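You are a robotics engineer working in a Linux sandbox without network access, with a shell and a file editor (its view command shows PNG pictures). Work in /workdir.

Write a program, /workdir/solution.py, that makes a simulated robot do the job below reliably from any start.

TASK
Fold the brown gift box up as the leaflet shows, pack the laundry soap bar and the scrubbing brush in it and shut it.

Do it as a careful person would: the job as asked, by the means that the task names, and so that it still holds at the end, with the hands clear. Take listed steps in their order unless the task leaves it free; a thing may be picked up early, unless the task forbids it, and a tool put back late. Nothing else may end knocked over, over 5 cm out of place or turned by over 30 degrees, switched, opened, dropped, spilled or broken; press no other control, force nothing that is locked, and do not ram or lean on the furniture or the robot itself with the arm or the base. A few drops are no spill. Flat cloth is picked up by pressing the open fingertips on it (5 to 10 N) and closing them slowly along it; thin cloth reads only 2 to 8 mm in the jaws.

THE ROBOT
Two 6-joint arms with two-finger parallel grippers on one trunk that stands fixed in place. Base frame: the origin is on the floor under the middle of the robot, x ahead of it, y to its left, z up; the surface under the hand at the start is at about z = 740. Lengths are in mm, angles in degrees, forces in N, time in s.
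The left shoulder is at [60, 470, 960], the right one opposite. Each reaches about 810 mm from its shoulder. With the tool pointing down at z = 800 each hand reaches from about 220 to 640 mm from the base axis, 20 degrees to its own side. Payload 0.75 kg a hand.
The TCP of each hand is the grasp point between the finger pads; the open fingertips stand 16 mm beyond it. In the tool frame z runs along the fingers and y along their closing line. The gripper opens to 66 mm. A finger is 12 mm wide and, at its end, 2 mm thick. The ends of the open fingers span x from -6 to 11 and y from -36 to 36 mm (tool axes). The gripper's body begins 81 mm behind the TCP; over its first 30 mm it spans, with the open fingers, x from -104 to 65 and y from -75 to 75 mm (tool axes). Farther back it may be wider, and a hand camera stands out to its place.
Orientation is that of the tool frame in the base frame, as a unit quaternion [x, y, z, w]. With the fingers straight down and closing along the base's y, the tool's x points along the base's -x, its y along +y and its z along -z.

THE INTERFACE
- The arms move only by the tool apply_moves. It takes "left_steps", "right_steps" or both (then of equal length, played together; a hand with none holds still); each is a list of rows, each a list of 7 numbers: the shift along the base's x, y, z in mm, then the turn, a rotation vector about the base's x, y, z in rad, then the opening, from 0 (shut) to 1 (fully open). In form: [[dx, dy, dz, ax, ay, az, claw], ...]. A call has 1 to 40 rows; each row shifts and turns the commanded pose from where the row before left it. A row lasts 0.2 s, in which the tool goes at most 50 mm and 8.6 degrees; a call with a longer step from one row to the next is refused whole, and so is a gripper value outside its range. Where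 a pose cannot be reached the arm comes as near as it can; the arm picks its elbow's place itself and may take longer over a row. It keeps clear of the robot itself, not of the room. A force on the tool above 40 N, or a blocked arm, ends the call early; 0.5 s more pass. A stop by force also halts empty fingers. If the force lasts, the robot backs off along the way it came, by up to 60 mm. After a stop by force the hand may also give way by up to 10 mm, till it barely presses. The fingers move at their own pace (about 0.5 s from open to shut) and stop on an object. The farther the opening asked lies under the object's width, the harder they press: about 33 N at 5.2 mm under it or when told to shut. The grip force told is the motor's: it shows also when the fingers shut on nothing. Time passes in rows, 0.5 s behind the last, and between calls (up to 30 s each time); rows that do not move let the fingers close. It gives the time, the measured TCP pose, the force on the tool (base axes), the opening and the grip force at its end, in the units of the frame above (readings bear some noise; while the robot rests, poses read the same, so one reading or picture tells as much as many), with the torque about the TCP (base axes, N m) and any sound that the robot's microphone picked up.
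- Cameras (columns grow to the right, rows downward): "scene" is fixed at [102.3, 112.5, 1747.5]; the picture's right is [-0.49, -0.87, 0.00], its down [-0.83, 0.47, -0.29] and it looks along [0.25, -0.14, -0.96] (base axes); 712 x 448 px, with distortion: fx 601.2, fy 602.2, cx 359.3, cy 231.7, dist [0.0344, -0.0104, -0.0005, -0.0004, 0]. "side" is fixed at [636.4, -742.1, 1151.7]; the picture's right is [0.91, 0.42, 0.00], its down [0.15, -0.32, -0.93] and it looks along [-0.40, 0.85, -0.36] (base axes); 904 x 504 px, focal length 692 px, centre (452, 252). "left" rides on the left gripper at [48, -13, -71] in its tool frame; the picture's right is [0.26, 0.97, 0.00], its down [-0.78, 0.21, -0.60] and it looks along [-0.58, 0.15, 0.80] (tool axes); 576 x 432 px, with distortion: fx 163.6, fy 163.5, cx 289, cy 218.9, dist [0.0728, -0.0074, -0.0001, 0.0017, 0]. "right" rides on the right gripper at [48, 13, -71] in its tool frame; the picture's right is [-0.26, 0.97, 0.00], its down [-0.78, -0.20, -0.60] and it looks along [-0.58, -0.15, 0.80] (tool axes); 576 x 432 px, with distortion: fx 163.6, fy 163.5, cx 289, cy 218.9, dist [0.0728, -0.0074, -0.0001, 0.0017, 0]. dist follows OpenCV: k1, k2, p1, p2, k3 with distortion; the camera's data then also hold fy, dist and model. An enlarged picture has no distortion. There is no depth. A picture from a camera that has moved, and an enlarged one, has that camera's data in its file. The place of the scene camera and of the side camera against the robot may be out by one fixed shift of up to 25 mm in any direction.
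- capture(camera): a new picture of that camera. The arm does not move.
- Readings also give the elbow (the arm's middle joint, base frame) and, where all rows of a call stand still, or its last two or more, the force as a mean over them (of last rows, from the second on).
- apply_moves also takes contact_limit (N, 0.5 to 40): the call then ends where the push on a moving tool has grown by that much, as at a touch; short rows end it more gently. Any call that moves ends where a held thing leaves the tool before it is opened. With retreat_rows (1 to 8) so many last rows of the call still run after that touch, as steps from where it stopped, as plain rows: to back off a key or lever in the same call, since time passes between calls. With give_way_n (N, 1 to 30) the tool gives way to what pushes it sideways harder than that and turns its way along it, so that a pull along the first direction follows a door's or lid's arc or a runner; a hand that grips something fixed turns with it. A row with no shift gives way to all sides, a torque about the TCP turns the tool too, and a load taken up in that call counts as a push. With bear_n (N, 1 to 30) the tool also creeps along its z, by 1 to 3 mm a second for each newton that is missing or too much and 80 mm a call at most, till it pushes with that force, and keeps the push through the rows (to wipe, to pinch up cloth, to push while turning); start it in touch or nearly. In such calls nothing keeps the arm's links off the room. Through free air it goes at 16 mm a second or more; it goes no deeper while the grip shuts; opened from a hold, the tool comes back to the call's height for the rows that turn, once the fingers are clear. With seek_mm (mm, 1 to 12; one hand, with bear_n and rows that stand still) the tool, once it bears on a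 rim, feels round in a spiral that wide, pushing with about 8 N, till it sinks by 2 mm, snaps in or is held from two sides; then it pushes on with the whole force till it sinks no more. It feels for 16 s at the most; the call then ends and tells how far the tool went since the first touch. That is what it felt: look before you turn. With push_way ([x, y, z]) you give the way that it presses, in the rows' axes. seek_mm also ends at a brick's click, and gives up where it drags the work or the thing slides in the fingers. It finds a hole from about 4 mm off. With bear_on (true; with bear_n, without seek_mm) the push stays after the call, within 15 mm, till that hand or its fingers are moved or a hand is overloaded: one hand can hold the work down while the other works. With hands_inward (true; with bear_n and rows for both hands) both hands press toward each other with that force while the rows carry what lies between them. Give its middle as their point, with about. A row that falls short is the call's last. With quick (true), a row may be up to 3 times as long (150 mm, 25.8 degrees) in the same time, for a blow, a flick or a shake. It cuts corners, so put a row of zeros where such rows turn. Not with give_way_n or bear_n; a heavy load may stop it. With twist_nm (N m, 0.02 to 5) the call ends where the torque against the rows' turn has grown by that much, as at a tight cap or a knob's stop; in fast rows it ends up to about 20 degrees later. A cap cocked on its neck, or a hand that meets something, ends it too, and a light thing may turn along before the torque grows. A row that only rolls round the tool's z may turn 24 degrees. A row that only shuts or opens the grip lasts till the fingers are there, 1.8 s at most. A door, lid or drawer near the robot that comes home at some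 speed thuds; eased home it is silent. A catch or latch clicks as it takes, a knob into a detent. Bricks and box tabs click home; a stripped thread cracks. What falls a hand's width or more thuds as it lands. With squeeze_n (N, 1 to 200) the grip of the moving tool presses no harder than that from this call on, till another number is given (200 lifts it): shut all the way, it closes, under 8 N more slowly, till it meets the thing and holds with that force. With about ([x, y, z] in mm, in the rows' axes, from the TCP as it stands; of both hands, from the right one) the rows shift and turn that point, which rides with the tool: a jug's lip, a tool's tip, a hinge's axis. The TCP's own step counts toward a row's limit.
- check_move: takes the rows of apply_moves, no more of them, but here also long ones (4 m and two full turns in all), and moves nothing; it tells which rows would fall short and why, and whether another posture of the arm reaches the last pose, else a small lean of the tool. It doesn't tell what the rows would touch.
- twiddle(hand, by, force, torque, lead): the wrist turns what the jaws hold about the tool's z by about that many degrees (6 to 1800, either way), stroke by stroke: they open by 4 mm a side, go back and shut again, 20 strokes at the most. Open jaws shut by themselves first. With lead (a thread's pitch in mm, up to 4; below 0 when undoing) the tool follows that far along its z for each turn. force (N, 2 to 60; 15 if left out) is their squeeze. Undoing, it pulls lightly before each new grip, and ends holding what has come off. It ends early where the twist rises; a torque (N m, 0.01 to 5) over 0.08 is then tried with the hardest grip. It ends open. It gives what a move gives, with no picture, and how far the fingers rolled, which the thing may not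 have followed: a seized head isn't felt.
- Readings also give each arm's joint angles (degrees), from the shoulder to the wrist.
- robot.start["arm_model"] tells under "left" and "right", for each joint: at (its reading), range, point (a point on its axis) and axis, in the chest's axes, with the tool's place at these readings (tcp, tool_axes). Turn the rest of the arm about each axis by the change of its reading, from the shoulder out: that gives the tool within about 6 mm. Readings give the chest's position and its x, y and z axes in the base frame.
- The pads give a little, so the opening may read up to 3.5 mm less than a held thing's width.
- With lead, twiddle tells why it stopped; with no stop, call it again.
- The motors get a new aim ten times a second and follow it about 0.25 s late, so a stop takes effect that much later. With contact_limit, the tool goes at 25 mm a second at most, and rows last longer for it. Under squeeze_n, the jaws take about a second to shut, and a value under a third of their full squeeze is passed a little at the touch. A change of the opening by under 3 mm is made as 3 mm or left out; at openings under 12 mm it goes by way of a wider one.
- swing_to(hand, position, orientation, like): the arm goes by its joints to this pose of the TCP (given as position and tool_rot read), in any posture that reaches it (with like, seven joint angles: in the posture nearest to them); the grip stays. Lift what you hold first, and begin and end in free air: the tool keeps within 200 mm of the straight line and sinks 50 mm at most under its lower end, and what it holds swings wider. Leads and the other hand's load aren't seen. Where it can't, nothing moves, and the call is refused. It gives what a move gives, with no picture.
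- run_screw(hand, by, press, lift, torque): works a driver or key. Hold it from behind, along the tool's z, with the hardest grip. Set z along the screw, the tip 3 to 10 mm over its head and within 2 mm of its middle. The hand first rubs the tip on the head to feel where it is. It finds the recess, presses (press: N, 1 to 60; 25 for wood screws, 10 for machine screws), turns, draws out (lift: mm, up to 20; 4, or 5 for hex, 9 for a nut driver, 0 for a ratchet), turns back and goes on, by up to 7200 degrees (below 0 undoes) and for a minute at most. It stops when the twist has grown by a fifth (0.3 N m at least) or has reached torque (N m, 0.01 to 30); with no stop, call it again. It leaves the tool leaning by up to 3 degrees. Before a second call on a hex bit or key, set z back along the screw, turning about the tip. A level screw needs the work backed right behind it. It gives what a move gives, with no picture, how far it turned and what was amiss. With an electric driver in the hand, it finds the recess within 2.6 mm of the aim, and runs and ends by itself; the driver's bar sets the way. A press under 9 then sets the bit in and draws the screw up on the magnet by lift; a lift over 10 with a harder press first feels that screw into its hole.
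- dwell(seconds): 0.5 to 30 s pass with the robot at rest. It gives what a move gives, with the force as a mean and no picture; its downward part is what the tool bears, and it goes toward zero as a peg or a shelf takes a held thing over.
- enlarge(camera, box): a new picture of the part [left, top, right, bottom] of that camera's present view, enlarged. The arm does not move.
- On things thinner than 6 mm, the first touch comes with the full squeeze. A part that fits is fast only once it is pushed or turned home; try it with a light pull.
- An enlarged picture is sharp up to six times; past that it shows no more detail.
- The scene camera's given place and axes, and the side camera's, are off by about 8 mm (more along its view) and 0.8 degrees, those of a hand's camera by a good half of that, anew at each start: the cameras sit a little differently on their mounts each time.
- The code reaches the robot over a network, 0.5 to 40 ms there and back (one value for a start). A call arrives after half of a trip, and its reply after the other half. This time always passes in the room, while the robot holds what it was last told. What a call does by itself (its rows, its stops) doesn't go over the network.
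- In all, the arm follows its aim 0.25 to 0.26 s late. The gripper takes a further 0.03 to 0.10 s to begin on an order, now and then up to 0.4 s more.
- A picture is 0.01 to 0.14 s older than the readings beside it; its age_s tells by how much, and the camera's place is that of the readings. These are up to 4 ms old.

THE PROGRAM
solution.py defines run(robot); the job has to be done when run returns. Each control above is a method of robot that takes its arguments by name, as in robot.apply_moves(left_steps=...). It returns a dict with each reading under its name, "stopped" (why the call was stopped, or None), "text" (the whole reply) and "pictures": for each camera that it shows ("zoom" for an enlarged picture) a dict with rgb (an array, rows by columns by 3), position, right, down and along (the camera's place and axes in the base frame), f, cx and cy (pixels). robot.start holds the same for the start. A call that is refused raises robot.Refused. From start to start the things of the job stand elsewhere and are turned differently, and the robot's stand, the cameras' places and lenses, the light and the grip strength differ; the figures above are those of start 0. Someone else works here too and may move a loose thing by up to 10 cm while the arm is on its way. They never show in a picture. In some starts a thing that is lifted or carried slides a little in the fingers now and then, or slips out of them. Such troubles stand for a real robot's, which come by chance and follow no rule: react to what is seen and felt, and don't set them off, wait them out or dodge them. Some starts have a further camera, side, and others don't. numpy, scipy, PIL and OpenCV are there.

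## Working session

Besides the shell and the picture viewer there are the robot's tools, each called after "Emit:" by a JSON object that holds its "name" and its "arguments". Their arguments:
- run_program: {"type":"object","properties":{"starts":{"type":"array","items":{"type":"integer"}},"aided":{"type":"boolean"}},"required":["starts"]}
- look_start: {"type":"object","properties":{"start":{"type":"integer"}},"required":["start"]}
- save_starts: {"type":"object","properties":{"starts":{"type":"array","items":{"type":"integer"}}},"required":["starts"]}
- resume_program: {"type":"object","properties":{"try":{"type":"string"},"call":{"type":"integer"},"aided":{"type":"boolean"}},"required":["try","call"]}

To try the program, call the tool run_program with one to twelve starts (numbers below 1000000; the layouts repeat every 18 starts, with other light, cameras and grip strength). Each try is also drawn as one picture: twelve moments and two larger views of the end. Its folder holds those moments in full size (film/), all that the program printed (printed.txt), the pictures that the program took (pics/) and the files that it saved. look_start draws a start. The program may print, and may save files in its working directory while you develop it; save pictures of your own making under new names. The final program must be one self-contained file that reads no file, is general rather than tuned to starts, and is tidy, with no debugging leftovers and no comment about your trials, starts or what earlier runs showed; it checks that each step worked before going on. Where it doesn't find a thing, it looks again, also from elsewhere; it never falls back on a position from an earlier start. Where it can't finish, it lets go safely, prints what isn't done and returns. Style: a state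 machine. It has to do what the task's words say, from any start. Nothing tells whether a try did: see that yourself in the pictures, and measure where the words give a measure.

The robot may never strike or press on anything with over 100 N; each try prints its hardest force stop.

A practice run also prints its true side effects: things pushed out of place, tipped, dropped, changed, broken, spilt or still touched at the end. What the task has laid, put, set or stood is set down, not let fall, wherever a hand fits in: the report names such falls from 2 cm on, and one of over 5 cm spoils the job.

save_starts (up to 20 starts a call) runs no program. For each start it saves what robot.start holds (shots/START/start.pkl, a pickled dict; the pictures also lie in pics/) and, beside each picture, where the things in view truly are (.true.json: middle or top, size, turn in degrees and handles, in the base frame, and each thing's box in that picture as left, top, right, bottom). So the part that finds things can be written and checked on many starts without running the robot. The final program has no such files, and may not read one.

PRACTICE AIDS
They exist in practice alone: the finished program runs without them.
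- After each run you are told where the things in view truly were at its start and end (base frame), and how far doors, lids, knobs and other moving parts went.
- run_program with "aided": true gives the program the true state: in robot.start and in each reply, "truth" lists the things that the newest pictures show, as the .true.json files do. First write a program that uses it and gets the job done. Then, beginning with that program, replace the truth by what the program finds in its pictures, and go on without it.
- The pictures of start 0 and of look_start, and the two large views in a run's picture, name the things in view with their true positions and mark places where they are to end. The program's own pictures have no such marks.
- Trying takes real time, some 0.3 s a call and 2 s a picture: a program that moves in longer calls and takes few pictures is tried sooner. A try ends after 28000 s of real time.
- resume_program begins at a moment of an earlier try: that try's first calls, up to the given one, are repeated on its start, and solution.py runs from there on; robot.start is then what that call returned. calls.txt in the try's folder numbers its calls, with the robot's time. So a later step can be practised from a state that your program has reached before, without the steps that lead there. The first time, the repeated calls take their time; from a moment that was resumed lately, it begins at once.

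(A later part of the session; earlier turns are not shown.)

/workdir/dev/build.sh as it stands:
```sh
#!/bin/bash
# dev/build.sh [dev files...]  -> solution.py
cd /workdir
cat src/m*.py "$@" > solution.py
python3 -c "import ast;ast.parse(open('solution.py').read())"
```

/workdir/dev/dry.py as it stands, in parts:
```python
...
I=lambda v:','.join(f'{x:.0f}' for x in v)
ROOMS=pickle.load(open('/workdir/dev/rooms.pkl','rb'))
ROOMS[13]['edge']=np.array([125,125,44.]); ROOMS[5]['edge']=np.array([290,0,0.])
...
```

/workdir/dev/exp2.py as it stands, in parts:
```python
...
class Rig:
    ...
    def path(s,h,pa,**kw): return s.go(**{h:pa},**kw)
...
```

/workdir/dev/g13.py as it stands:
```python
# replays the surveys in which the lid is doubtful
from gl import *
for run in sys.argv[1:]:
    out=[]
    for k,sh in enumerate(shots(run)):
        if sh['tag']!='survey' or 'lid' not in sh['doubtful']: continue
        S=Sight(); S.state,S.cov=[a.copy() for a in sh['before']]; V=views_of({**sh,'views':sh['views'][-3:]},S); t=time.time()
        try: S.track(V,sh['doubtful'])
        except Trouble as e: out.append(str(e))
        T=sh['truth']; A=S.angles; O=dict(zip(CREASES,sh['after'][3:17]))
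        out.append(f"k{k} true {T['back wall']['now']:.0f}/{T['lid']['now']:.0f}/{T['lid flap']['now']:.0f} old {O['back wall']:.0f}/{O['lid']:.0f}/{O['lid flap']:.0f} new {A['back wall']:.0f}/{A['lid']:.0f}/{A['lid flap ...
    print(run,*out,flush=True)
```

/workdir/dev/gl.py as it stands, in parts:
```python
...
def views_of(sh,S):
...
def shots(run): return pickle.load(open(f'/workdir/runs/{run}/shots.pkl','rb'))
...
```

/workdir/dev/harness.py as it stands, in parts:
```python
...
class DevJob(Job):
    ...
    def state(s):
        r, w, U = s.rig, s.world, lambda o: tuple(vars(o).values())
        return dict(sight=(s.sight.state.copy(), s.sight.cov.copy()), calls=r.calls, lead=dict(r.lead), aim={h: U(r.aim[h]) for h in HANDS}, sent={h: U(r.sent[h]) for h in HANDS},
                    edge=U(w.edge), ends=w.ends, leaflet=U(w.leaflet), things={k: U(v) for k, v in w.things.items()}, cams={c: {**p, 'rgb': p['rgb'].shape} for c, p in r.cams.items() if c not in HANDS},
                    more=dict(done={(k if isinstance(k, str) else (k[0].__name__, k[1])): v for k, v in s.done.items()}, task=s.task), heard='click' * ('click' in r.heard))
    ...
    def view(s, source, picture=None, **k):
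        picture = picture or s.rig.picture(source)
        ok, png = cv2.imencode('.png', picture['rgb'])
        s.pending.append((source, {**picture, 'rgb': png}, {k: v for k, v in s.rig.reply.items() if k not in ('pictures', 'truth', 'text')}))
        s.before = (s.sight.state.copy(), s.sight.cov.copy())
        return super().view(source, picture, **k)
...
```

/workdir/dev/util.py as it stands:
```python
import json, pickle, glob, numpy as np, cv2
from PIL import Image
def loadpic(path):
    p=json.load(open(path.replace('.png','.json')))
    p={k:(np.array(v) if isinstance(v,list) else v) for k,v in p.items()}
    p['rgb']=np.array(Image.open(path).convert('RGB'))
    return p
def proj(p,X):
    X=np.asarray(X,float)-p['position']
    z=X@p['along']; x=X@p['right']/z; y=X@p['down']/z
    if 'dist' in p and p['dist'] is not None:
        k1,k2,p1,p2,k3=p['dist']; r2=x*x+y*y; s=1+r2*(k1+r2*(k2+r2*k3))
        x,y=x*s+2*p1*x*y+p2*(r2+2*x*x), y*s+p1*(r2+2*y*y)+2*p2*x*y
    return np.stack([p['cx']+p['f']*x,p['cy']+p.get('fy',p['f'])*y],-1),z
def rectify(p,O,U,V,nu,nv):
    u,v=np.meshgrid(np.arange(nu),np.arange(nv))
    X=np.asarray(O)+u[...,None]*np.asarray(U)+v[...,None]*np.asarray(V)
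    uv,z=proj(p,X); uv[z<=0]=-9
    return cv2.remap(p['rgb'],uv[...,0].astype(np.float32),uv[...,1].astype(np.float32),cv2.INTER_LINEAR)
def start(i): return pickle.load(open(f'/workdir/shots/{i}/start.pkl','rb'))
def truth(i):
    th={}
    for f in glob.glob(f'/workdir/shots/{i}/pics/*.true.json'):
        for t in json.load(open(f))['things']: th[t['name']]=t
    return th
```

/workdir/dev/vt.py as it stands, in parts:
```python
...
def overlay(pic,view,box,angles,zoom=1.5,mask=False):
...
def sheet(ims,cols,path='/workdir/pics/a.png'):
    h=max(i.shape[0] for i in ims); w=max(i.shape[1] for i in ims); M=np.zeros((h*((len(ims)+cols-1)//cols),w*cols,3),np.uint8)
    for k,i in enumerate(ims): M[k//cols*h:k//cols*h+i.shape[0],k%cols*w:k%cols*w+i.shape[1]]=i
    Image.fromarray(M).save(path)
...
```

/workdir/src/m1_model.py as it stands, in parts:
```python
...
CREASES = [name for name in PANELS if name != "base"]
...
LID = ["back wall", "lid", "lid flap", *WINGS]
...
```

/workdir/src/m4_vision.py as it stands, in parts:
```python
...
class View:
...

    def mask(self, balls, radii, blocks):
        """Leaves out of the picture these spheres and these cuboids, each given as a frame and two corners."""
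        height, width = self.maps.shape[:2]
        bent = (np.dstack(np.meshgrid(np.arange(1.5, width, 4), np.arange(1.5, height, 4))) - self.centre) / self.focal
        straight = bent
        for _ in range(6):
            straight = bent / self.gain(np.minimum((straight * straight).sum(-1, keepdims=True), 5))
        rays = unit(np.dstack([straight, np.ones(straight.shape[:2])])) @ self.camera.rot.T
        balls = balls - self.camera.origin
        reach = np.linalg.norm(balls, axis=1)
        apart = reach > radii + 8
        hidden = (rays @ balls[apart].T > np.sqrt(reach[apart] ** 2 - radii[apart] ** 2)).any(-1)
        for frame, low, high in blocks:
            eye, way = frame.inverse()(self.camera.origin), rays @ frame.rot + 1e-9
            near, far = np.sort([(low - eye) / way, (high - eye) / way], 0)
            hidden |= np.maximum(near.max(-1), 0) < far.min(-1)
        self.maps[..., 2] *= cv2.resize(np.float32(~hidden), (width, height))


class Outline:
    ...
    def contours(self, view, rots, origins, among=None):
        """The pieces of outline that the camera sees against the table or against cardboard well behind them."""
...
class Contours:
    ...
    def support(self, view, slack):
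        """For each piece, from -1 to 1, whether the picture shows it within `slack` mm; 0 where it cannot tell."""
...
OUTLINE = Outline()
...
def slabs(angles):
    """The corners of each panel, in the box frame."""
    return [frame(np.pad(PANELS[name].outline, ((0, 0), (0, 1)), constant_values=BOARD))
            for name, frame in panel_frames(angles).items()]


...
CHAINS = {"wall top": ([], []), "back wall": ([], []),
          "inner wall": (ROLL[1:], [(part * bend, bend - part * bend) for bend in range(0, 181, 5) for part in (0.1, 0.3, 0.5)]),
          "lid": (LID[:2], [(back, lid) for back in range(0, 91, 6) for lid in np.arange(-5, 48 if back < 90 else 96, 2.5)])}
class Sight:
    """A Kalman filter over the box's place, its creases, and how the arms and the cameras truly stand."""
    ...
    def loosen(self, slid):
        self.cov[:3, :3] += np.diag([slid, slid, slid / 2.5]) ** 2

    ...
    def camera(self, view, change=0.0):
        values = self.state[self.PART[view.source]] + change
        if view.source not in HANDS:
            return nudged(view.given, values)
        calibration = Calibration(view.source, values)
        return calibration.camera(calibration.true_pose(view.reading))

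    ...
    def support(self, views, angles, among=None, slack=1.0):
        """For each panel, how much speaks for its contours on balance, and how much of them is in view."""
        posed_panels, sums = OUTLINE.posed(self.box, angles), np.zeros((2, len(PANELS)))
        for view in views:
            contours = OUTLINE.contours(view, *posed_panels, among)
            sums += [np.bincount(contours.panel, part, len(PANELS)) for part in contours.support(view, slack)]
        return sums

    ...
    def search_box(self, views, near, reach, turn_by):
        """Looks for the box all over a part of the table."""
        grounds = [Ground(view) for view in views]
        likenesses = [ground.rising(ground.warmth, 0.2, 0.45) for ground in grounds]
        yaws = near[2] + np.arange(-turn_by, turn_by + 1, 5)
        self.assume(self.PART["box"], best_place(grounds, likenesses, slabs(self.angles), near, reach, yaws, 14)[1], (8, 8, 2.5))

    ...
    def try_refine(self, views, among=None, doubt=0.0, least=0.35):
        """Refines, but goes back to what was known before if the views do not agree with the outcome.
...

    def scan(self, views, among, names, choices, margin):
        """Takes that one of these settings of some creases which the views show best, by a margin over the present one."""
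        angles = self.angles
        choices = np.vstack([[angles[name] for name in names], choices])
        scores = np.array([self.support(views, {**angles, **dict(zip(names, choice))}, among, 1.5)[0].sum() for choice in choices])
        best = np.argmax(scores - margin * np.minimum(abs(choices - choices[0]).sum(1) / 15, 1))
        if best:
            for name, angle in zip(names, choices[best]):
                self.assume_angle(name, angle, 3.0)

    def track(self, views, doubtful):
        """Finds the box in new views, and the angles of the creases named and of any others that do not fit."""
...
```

```bash
cd /workdir; cat > dev/g15.py <<'E'
from gl import *
run,k=sys.argv[1],int(sys.argv[2]); sh=shots(run)[k]
S=Sight(); S.state,S.cov=[a.copy() for a in sh['before']]; V=views_of({**sh,'views':sh['views'][-3:]},S)
def carried(creases): return OUTLINE.carries[:, np.isin(CREASES, list(creases))].any(1)
S.loosen(5.0); ok=S.try_refine(V,~carried(sh['doubtful']),doubt=1.5)
P=[{**p,'rgb':cv2.imdecode(p['rgb'],1)} for c,p,r in sh['views']][-3:]
ims=[]
for b,l in ((90,90),(float(sys.argv[3]),float(sys.argv[4]))):
    ims+=[overlay(p,v,S.box,{**S.angles,'back wall':b,'lid':l},432/p['rgb'].shape[0],True) for p,v in zip(P,V)]
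sheet(ims,3)
E
grep -n "def sheet" -A8 dev/vt.py; grep -n "def overlay" -A22 dev/vt.py; timeout 200 python3 dev/g15.py 070_start31 92 84 47.5
```

```text
16:def sheet(ims,cols,path='/workdir/pics/a.png'):
17-    h=max(i.shape[0] for i in ims); w=max(i.shape[1] for i in ims); M=np.zeros((h*((len(ims)+cols-1)//cols),w*cols,3),np.uint8)
18-    for k,i in enumerate(ims): M[k//cols*h:k//cols*h+i.shape[0],k%cols*w:k%cols*w+i.shape[1]]=i
19-    Image.fromarray(M).save(path)
20-def pose_of(r,h): return Pose(np.array(r[h+'_position']),Rotation.from_quat(r[h+'_tool_rot']).as_matrix(),float(np.clip(r[h+'_width'],0,66)))
21-def make_view(sight,c,p,r,things=()):
22-    v=View(c,p,pose_of(r,c) if c in HANDS else None); v.camera=sight.camera(v)
23-    T={h:sight.calibration(h).true_pose(pose_of(r,h)) for h in HANDS}
24-    v.mask(np.vstack([arm_balls(h,p.tcp,p.rot,p.width) for h,p in T.items()]),np.tile(ARM_RADII,2),[(Frame(np.eye(3),np.zeros(3)),*map(np.array,PLATFORM)),*things])
7:def overlay(pic,view,box,angles,zoom=1.5,mask=False):
8-    im=cv2.resize(pic['rgb'],None,fx=zoom,fy=zoom,interpolation=cv2.INTER_CUBIC).copy()
9-    if mask:
10-        m=cv2.resize(view.maps[...,2],None,fx=zoom,fy=zoom)<0.5; im[m]=im[m]//2+np.uint8([40,0,90])
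11-    c=OUTLINE.contours(view,*OUTLINE.posed(box,angles))
12-    a,b=(view.project(c.middle+s*c.span) for s in (-.3,.3))
13-    for p,q,bare in zip(a,b,c.bare):
14-        if min(p.min(),q.min())>-999: cv2.line(im,tuple(np.int32(((p+.5)*zoom-.5)*16)),tuple(np.int32(((q+.5)*zoom-.5)*16)),(255,0,0) if bare else (0,0,255),1,cv2.LINE_AA,4)
15-    return im
16-def sheet(ims,cols,path='/workdir/pics/a.png'):
17-    h=max(i.shape[0] for i in ims); w=max(i.shape[1] for i in ims); M=np.zeros((h*((len(ims)+cols-1)//cols),w*cols,3),np.uint8)
18-    for k,i in enumerate(ims): M[k//cols*h:k//cols*h+i.shape[0],k%cols*w:k%cols*w+i.shape[1]]=i
19-    Image.fromarray(M).save(path)
20-def pose_of(r,h): return Pose(np.array(r[h+'_position']),Rotation.from_quat(r[h+'_tool_rot']).as_matrix(),float(np.clip(r[h+'_width'],0,66)))
21-def make_view(sight,c,p,r,things=()):
22-    v=View(c,p,pose_of(r,c) if c in HANDS else None); v.camera=sight.camera(v)
23-    T={h:sight.calibration(h).true_pose(pose_of(r,h)) for h in HANDS}
24-    v.mask(np.vstack([arm_balls(h,p.tcp,p.rot,p.width) for h,p in T.items()]),np.tile(ARM_RADII,2),[(Frame(np.eye(3),np.zeros(3)),*map(np.array,PLATFORM)),*things])
25-    return v
26-def run_pics(run):
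27-    "(number, camera, picture, readings) of a run that was not resumed"
28-    d=glob.glob('/workdir/runs/'+run)[0]; log=pickle.load(open(d+'/log.pkl','rb')); out=[]
29-    rs=[r for _,r in log if 'left_position' in r]
```

View /workdir/pics/a.png

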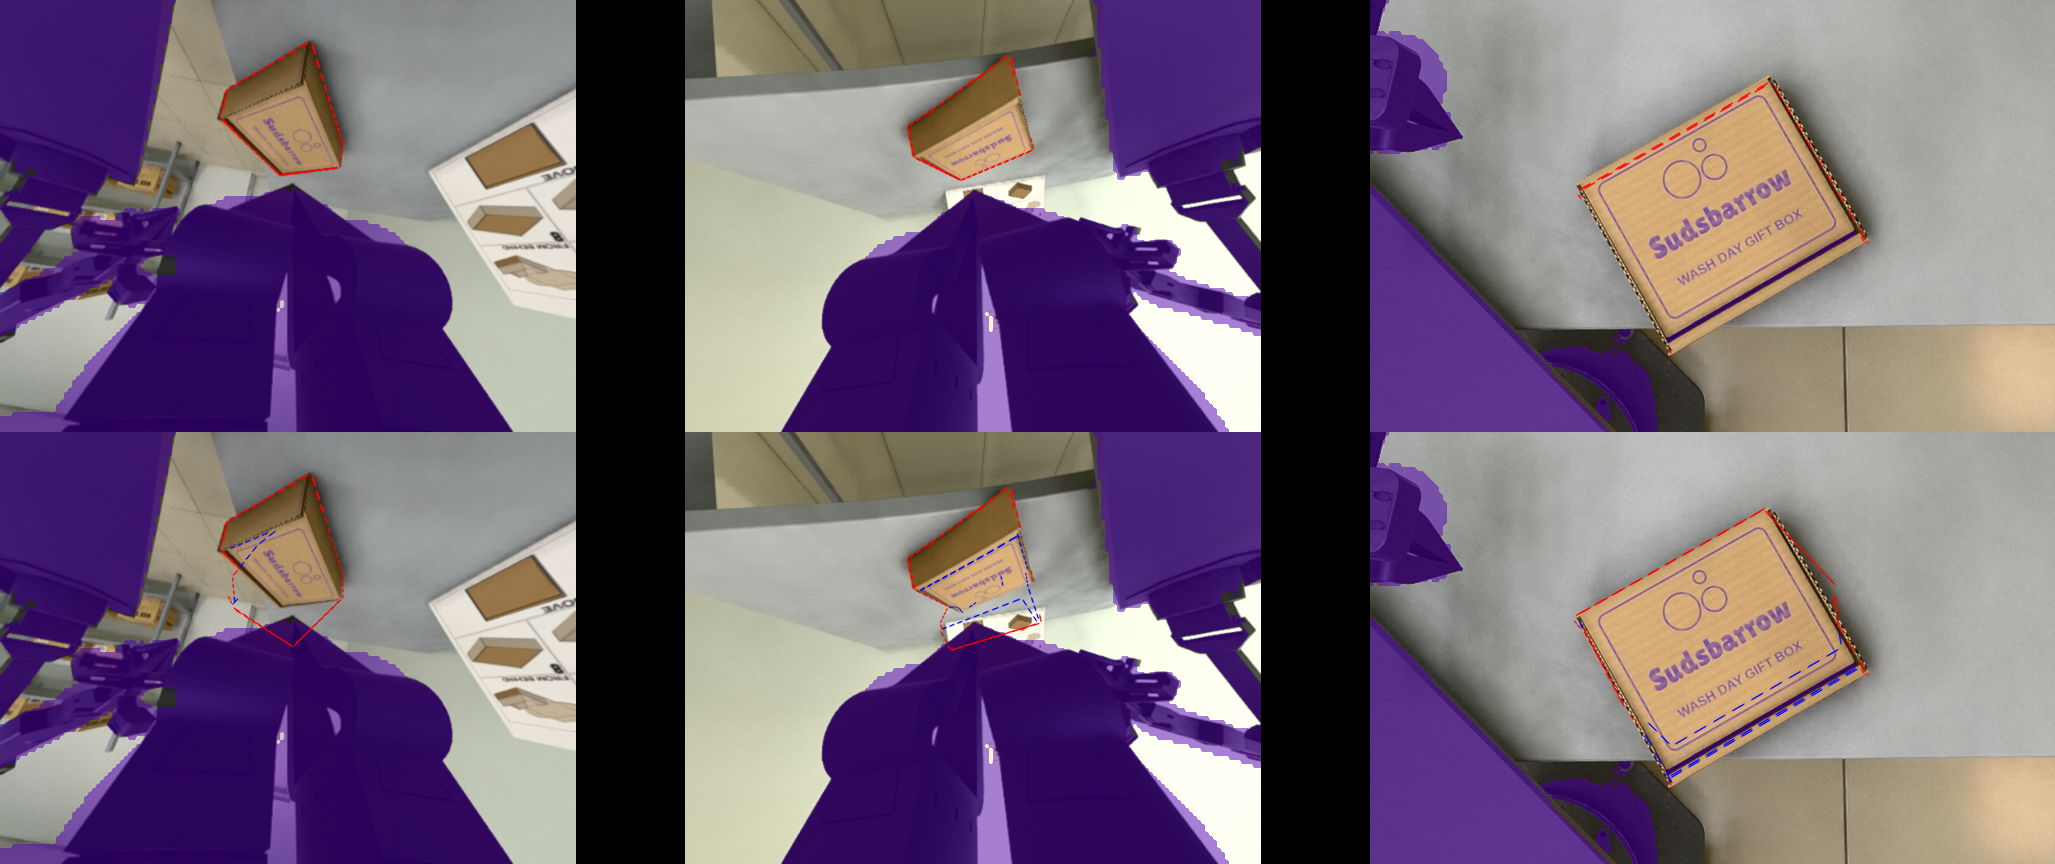

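```bash
cd /workdir; cat > dev/g14.py <<'E'
# scores of lid hypotheses in the surveys in which the lid is doubtful
from gl import *
def bare_support(S,views,angles,among,wt):
    posed=OUTLINE.posed(S.box,angles); tot=np.zeros(2)
    for v in views:
        c=OUTLINE.contours(v,*posed,among); s,w=c.support(v,1.5); f=np.where(c.bare,1,wt)
        tot+=(s@f,w@f)
    return tot
for run in sys.argv[1:]:
    for k,sh in enumerate(shots(run)):
        if sh['tag']!='survey' or 'lid' not in sh['doubtful']: continue
        T=sh['truth']
        S=Sight(); S.state,S.cov=[a.copy() for a in sh['before']]; V=views_of({**sh,'views':sh['views'][-3:]},S)
        def carried(creases): return OUTLINE.carries[:, np.isin(CREASES, list(creases))].any(1)
        place=S.state[:3].copy(); S.loosen(5.0)
        for reach,turn_by in ((40,15),(170,45),(500,180)):
            ok=S.try_refine(V,~carried(sh['doubtful']),doubt=1.5)
            if ok: break
            S.search_box(V,place,reach,turn_by)
        among=carried(LID[:2])&~carried(['lid flap'])
        A=S.angles
        def sc(b,l): return bare_support(S,V,{**A,'back wall':b,'lid':l},among,0.0)
        ch=CHAINS['lid'][1]; s=np.array([sc(*c) for c in ch]); o=np.argsort(-s[:,0])[:2]
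        op=[i for i in np.argsort(-s[:,0]) if sum(ch[i])<160][0]
        print(run[4:],k,ok,f"true {T['back wall']['now']:.0f}/{T['lid']['now']:.0f}",'prior %.0f/%.0f'%(A['back wall'],A['lid']),sc(A['back wall'],A['lid']).round(),'truth',sc(T['back wall']['now'],T['lid']['now']).round(),*[(ch[i][0],float(ch[i][1]),s[i].round().tolist()) for i in [*o,op]],flush=True)
E
timeout 570 python3 dev/g14.py 070_start31 070_start27 070_start20 070_start22 070_start23 070_start25 070_start34 070_start35 070_start28 070_start24 070_start33
```

```text
start31 80 True true 27/-1 prior 32/0 [ 2. 49.] truth [37. 51.] (90, 85.0, [39.0, 108.0]) (90, 87.5, [39.0, 107.0]) (24, 2.5, [37.0, 50.0])
start31 92 True true 88/95 prior 90/90 [20. 64.] truth [17. 51.] (84, 47.5, [40.0, 87.0]) (84, 45.0, [37.0, 86.0]) (84, 47.5, [40.0, 87.0])
start27 86 True true 28/-0 prior 32/0 [-2. 37.] truth [34. 37.] (30, -5.0, [34.0, 38.0]) (24, 5.0, [34.0, 37.0]) (30, -5.0, [34.0, 38.0])
start27 100 True true 44/18 prior 90/55 [-13.  83.] truth [24. 50.] (36, 27.5, [46.0, 47.0]) (42, 17.5, [43.0, 48.0]) (36, 27.5, [46.0, 47.0])
start27 104 True true 44/20 prior 90/62 [-27.  75.] truth [12. 43.] (42, 20.0, [32.0, 50.0]) (90, 87.5, [31.0, 101.0]) (42, 20.0, [32.0, 50.0])
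start27 110 True true 44/20 prior 90/59 [-35.  74.] truth [36. 50.] (48, 12.5, [35.0, 50.0]) (42, 22.5, [34.0, 49.0]) (48, 12.5, [35.0, 50.0])
start20 83 True true 26/-0 prior 32/0 [49. 73.] truth [69. 72.] (18, 17.5, [71.0, 73.0]) (24, 7.5, [71.0, 72.0]) (18, 17.5, [71.0, 73.0])
start20 95 True true 88/95 prior 90/90 [39. 41.] truth [13. 36.] (90, 85.0, [53.0, 56.0]) (90, 87.5, [52.0, 53.0]) (84, 10.0, [16.0, 50.0])
start22 79 True true 23/-1 prior 32/0 [-1. 51.] truth [48. 53.] (18, 5.0, [49.0, 54.0]) (18, 7.5, [48.0, 53.0]) (18, 5.0, [49.0, 54.0])
start22 89 True true 88/95 prior 90/90 [57. 61.] truth [44. 52.] (90, 85.0, [79.0, 86.0]) (90, 82.5, [72.0, 87.0]) (90, 65.0, [28.0, 80.0])
start23 69 True true 28/-0 prior 32/0 [35. 68.] truth [67. 70.] (24, 5.0, [68.0, 71.0]) (24, 2.5, [67.0, 72.0]) (24, 5.0, [68.0, 71.0])
start23 79 True true 88/95 prior 90/90 [27. 57.] truth [46. 49.] (90, 85.0, [41.0, 73.0]) (90, 82.5, [40.0, 79.0]) (84, 20.0, [1.0, 46.0])
start25 82 True true 27/-0 prior 32/0 [18. 59.] truth [60. 63.] (24, 2.5, [60.0, 63.0]) (24, 0.0, [60.0, 63.0]) (24, 2.5, [60.0, 63.0])
start25 92 True true 88/95 prior 90/90 [45. 45.] truth [43. 43.] (90, 85.0, [69.0, 72.0]) (90, 82.5, [65.0, 76.0]) (90, 65.0, [29.0, 65.0])
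start34 74 True true 26/-1 prior 32/0 [-19.  69.] truth [65. 70.] (24, 0.0, [66.0, 70.0]) (24, 2.5, [66.0, 71.0]) (24, 0.0, [66.0, 70.0])
start34 84 True true 88/95 prior 90/90 [30. 73.] truth [32. 50.] (90, 87.5, [44.0, 86.0]) (90, 85.0, [40.0, 86.0]) (84, 25.0, [11.0, 59.0])
start35 86 True true 26/-1 prior 32/0 [ 5. 55.] truth [54. 57.] (24, 0.0, [55.0, 57.0]) (18, 10.0, [54.0, 57.0]) (24, 0.0, [55.0, 57.0])
start35 96 True true 88/95 prior 90/90 [32. 64.] truth [45. 49.] (90, 87.5, [39.0, 71.0]) (90, 85.0, [35.0, 70.0]) (84, 47.5, [30.0, 84.0])
start28 69 True true 27/-1 prior 32/0 [10. 75.] truth [65. 75.] (24, 2.5, [65.0, 75.0]) (30, -5.0, [63.0, 75.0]) (24, 2.5, [65.0, 75.0])
start28 81 True true 46/21 prior 89/53 [-50.  65.] truth [12. 63.] (48, 22.5, [55.0, 64.0]) (54, 12.5, [53.0, 67.0]) (48, 22.5, [55.0, 64.0])
start28 85 True true 65/20 prior 90/64 [-52.  84.] truth [-19.  49.] (48, 20.0, [54.0, 62.0]) (54, 12.5, [48.0, 54.0]) (48, 20.0, [54.0, 62.0])
start28 89 True true 41/19 prior 86/45 [-49.  73.] truth [46. 67.] (36, 25.0, [51.0, 70.0]) (42, 17.5, [41.0, 79.0]) (36, 25.0, [51.0, 70.0])
start28 95 True true 46/21 prior 90/55 [-44.  51.] truth [-5. 66.] (54, 15.0, [49.0, 63.0]) (48, 22.5, [42.0, 63.0]) (54, 15.0, [49.0, 63.0])
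start24 74 True true 22/-1 prior 32/0 [ 5. 55.] truth [50. 54.] (18, 7.5, [52.0, 55.0]) (18, 5.0, [52.0, 54.0]) (18, 7.5, [52.0, 55.0])
start24 86 True true 11/-3 prior 90/90 [ 9. 64.] truth [64. 67.] (12, -5.0, [63.0, 67.0]) (6, 2.5, [62.0, 64.0]) (12, -5.0, [63.0, 67.0])
start33 72 True true 28/-0 prior 32/0 [25. 73.] truth [67. 73.] (24, 5.0, [68.0, 74.0]) (24, 2.5, [67.0, 73.0]) (24, 5.0, [68.0, 74.0])
start33 82 True true 17/-3 prior 90/90 [-6. 63.] truth [48. 54.] (18, -5.0, [50.0, 56.0]) (18, -2.5, [47.0, 56.0]) (18, -5.0, [50.0, 56.0])
start33 87 True true 7/-3 prior 90/90 [-2. 68.] truth [52. 55.] (6, -2.5, [52.0, 54.0]) (6, 0.0, [52.0, 54.0]) (6, -2.5, [52.0, 54.0])
```

```bash
cd /workdir; cat dev/g12.py; cat > /tmp/e3.py <<'E'
import sys; sys.path.insert(0,'/workdir/dev'); from ed import *
sub(V,'''    def mask(self, balls, radii, blocks):''','''    @functools.cached_property
    def cardboard(self):
        """A map at a quarter of the size: 1 for cardboard, -1 for the table, 0 for what is left out."""
        tone, _, trust = cv2.split(cv2.resize(self.maps, None, fx=0.25, fy=0.25, interpolation=cv2.INTER_AREA))
        return np.interp(tone - np.percentile(tone[trust >= 0.9 * trust.max()], 18), (0.2, 0.45), (-1, 1)) * trust

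    def filling(self, solids):
        """The area in square mm that shows cardboard within the silhouette of convex solids, less that which does not."""
        covered = np.zeros(self.cardboard.shape, np.uint8)
        for pixels in map(self.project, solids):
            if pixels.min() > -9999:
                cv2.fillConvexPoly(covered, np.int32(pixels * 4 - 6), 1, cv2.LINE_8, 4)
        return (self.cardboard * covered).sum() * (4 * np.linalg.norm(solids[0][0] - self.camera.origin) / self.focal[0]) ** 2

    def mask(self, balls, radii, blocks):''')
sub(V,'''        scores = np.array([self.support(views, {**angles, **dict(zip(names, choice))}, among, 1.5)[0].sum() for choice in choices])
''','''        scores = np.array([self.merit(views, {**angles, **dict(zip(names, choice))}, among) for choice in choices])
''')
sub(V,'''    def scan(self, views, among, names, choices, margin):''','''    def merit(self, views, angles, among):
        """How well the views show the box with these angles, by the contours of some panels and by its silhouette."""
        solids = [*map(self.box, slabs(angles))]
        return self.support(views, angles, among, 1.5)[0].sum() + sum(view.filling(solids) for view in views) / 300

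    def scan(self, views, among, names, choices, margin):''')
E
python3 /tmp/e3.py && dev/build.sh dev/harness.py && (timeout 570 python3 dev/g13.py 070_start31 070_start27 070_start20 070_start22 070_start23 070_start25 > /tmp/o1 & timeout 570 python3 dev/g13.py 070_start34 070_start35 070_start28 070_start24 070_start33 > /tmp/o2; wait; cat /tmp/o1 /tmp/o2)
```

```text
# replays all looks of a run, carrying the calibration along; FLAT=1 resets creases that are flat
from gl import *
import os
def flatten(S):
    for n,a in S.angles.items():
        if abs(a)<2.5: S.assume_angle(n,0.0,0.3)
for run in sys.argv[2:]:
  for FLAT in (0,1):
    S=None; ag=[]
    for k,sh in enumerate(shots(run)[:int(sys.argv[1])]):
        if sh['tag']=='spot': continue
        b,c=[a.copy() for a in sh['before']]
        if S is None: S=Sight(); S.state,S.cov=b,c
        else:
            for i in range(17):
                if abs(b[i]-last[i])>1e-6: S.assume(i,b[i],np.sqrt(c[i,i]))
        if FLAT: flatten(S)
        V=views_of({**sh,'views':sh['views'][-3:]},S)
        if sh['tag']=='survey':
            try: S.track(V,sh['doubtful'])
            except Trouble as e: print(k,e)
        else:
            S.loosen(2.0); c0=S.camera(V[0]); ok=any(S.try_refine(V,doubt=d) for d in (2.5,6.5)); ag.append((k,S.agreement(V),np.linalg.norm(S.camera(V[0]).origin-c0.origin)))
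        last=sh['after']
    A=np.array(ag); print(run,'FLAT',FLAT,'mean %.2f shift %.1f'%(A[:,1].mean(),A[:,2].mean()),' '.join(f'k{k:.0f}:{a:.2f}' for k,a,d in A[np.argsort(A[:,1])[:6]]),S.state[S.PART['right']][6:],flush=True)
070_start31 k80 true 27/-1/51 old 26/-0/49 new 25/1/48 2s; k92 true 88/95/85 old 85/91/89 new 94/86/99 3s;
070_start27 k86 true 28/-0/47 old 27/0/45 new 27/-0/45 3s; k100 true 44/18/48 old 29/48/43 new 40/22/35 3s; k104 true 44/20/48 old 39/27/12 new 43/22/47 3s; k110 true 44/20/48 old 102/78/91 new 43/21/37 3s;
070_start20 k83 true 26/-0/54 old 23/5/50 new 22/7/50 3s; k95 true 88/95/85 old 85/91/67 new 91/88/90 3s;
070_start22 k79 true 23/-1/50 old 20/3/49 new 20/3/49 3s; k89 true 88/95/85 old 89/88/76 new 89/88/76 2s;
070_start23 k69 true 28/-0/47 old 26/2/42 new 28/-1/45 3s; k79 true 88/95/85 old 87/88/78 new 87/91/81 3s;
070_start25 k82 true 27/-0/51 old 25/1/50 new 24/1/50 3s; k92 true 88/95/85 old 89/88/73 new 89/88/74 2s;
070_start34 k74 true 26/-1/47 old 23/2/45 new 23/2/45 3s; k84 true 88/95/85 old 86/92/76 new 85/92/90 3s;
070_start35 k86 true 26/-1/52 old 25/0/50 new 24/1/50 3s; k96 true 88/95/85 old 87/91/77 new 87/91/78 2s;
070_start28 k69 true 27/-1/51 old 26/1/48 new 25/1/48 3s; k81 true 46/21/51 old 51/17/50 new 50/18/50 4s; k85 true 65/20/51 old 45/24/44 new 49/19/46 3s; k89 true 41/19/51 old 37/23/52 new 38/22/47 3s; k95 true 46/21/51 old 44/28/46 new 55/14/50 4s;
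070_start24 k74 true 22/-1/52 old 18/5/51 new 18/6/51 3s; k86 true 11/-3/48 old 8/0/45 new 8/-0/45 3s;
070_start33 k72 true 28/-0/45 old 26/1/44 new 26/1/44 3s; k82 true 17/-3/43 old 16/0/18 new 17/-2/41 2s; k87 true 7/-3/40 old 7/-2/37 new 7/-3/39 2s;
```

```bash
cd /workdir; cat > dev/g16.py <<'E'
# replays all surveys; prints creases that are off by more than 7 degrees, old and new
from gl import *
for run in sys.argv[1:]:
    out=[]; n=0
    for k,sh in enumerate(shots(run)):
        if sh['tag']!='survey' or not sh['doubtful']: continue
        S=Sight(); S.state,S.cov=[a.copy() for a in sh['before']]; V=views_of({**sh,'views':sh['views'][-3:]},S); n+=1
        try: S.track(V,sh['doubtful'])
        except Trouble as e: out.append(f'k{k} {e}')
        T=sh['truth']; A=S.angles; O=dict(zip(CREASES,sh['after'][3:17]))
        for c in sh['doubtful']:
            if c in T and max(abs(A[c]-T[c]['now']),abs(O[c]-T[c]['now']))>7: out.append(f"k{k} {c} t{T[c]['now']:.0f} o{O[c]:.0f} n{A[c]:.0f};")
    print(run,n,*out,flush=True)
E
(timeout 570 python3 dev/g16.py 070_start31 070_start27 070_start20 070_start22 070_start23 070_start25 > /tmp/o1 & timeout 570 python3 dev/g16.py 070_start34 070_start35 070_start28 070_start24 070_start33 070_start19 > /tmp/o2; wait; cat /tmp/o1 /tmp/o2)
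```

```text
070_start31 25 k52 wall top t93 o90 n16; k52 inner wall t86 o90 n154; k92 lid t95 o91 n86; k92 lid flap t85 o89 n99;
070_start27 29 k58 wall top t95 o90 n19; k58 inner wall t84 o90 n153; k100 back wall t44 o29 n40; k100 lid t18 o48 n22; k100 lid flap t48 o43 n35; k104 lid flap t48 o12 n47; k110 back wall t44 o102 n43; k110 lid t20 o78 n21; k110 lid flap t48 o91 n37;
070_start20 24 k61 front wall t90 o90 n100; k61 wall top t95 o90 n19; k61 inner wall t85 o90 n157; k83 lid t-0 o5 n7; k95 lid flap t85 o67 n90;
070_start22 24 k55 wall top t95 o90 n54; k55 inner wall t84 o90 n116; k89 lid flap t85 o76 n76;
070_start23 23 k47 wall top t93 o90 n56; k47 inner wall t86 o90 n126; k79 lid flap t85 o78 n81;
070_start25 26 k51 inner wall t13 o8 n4; k92 lid flap t85 o73 n74;
070_start34 25 k52 wall top t94 o90 n17; k52 inner wall t85 o90 n155; k84 lid flap t85 o76 n90;
070_start35 26 k61 wall top t95 o90 n62; k61 inner wall t84 o90 n127; k96 lid flap t85 o77 n78;
070_start28 26 k47 wall top t95 o90 n49; k47 inner wall t84 o90 n44; k85 back wall t65 o45 n49; k85 lid flap t51 o44 n46; k95 back wall t46 o44 n55; k95 lid t21 o28 n14;
070_start24 24 k74 lid t-1 o5 n6;
070_start33 26 k46 wall top t90 o90 n16; k46 inner wall t89 o90 n155; k82 lid flap t43 o18 n41;
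070_start19 13
```

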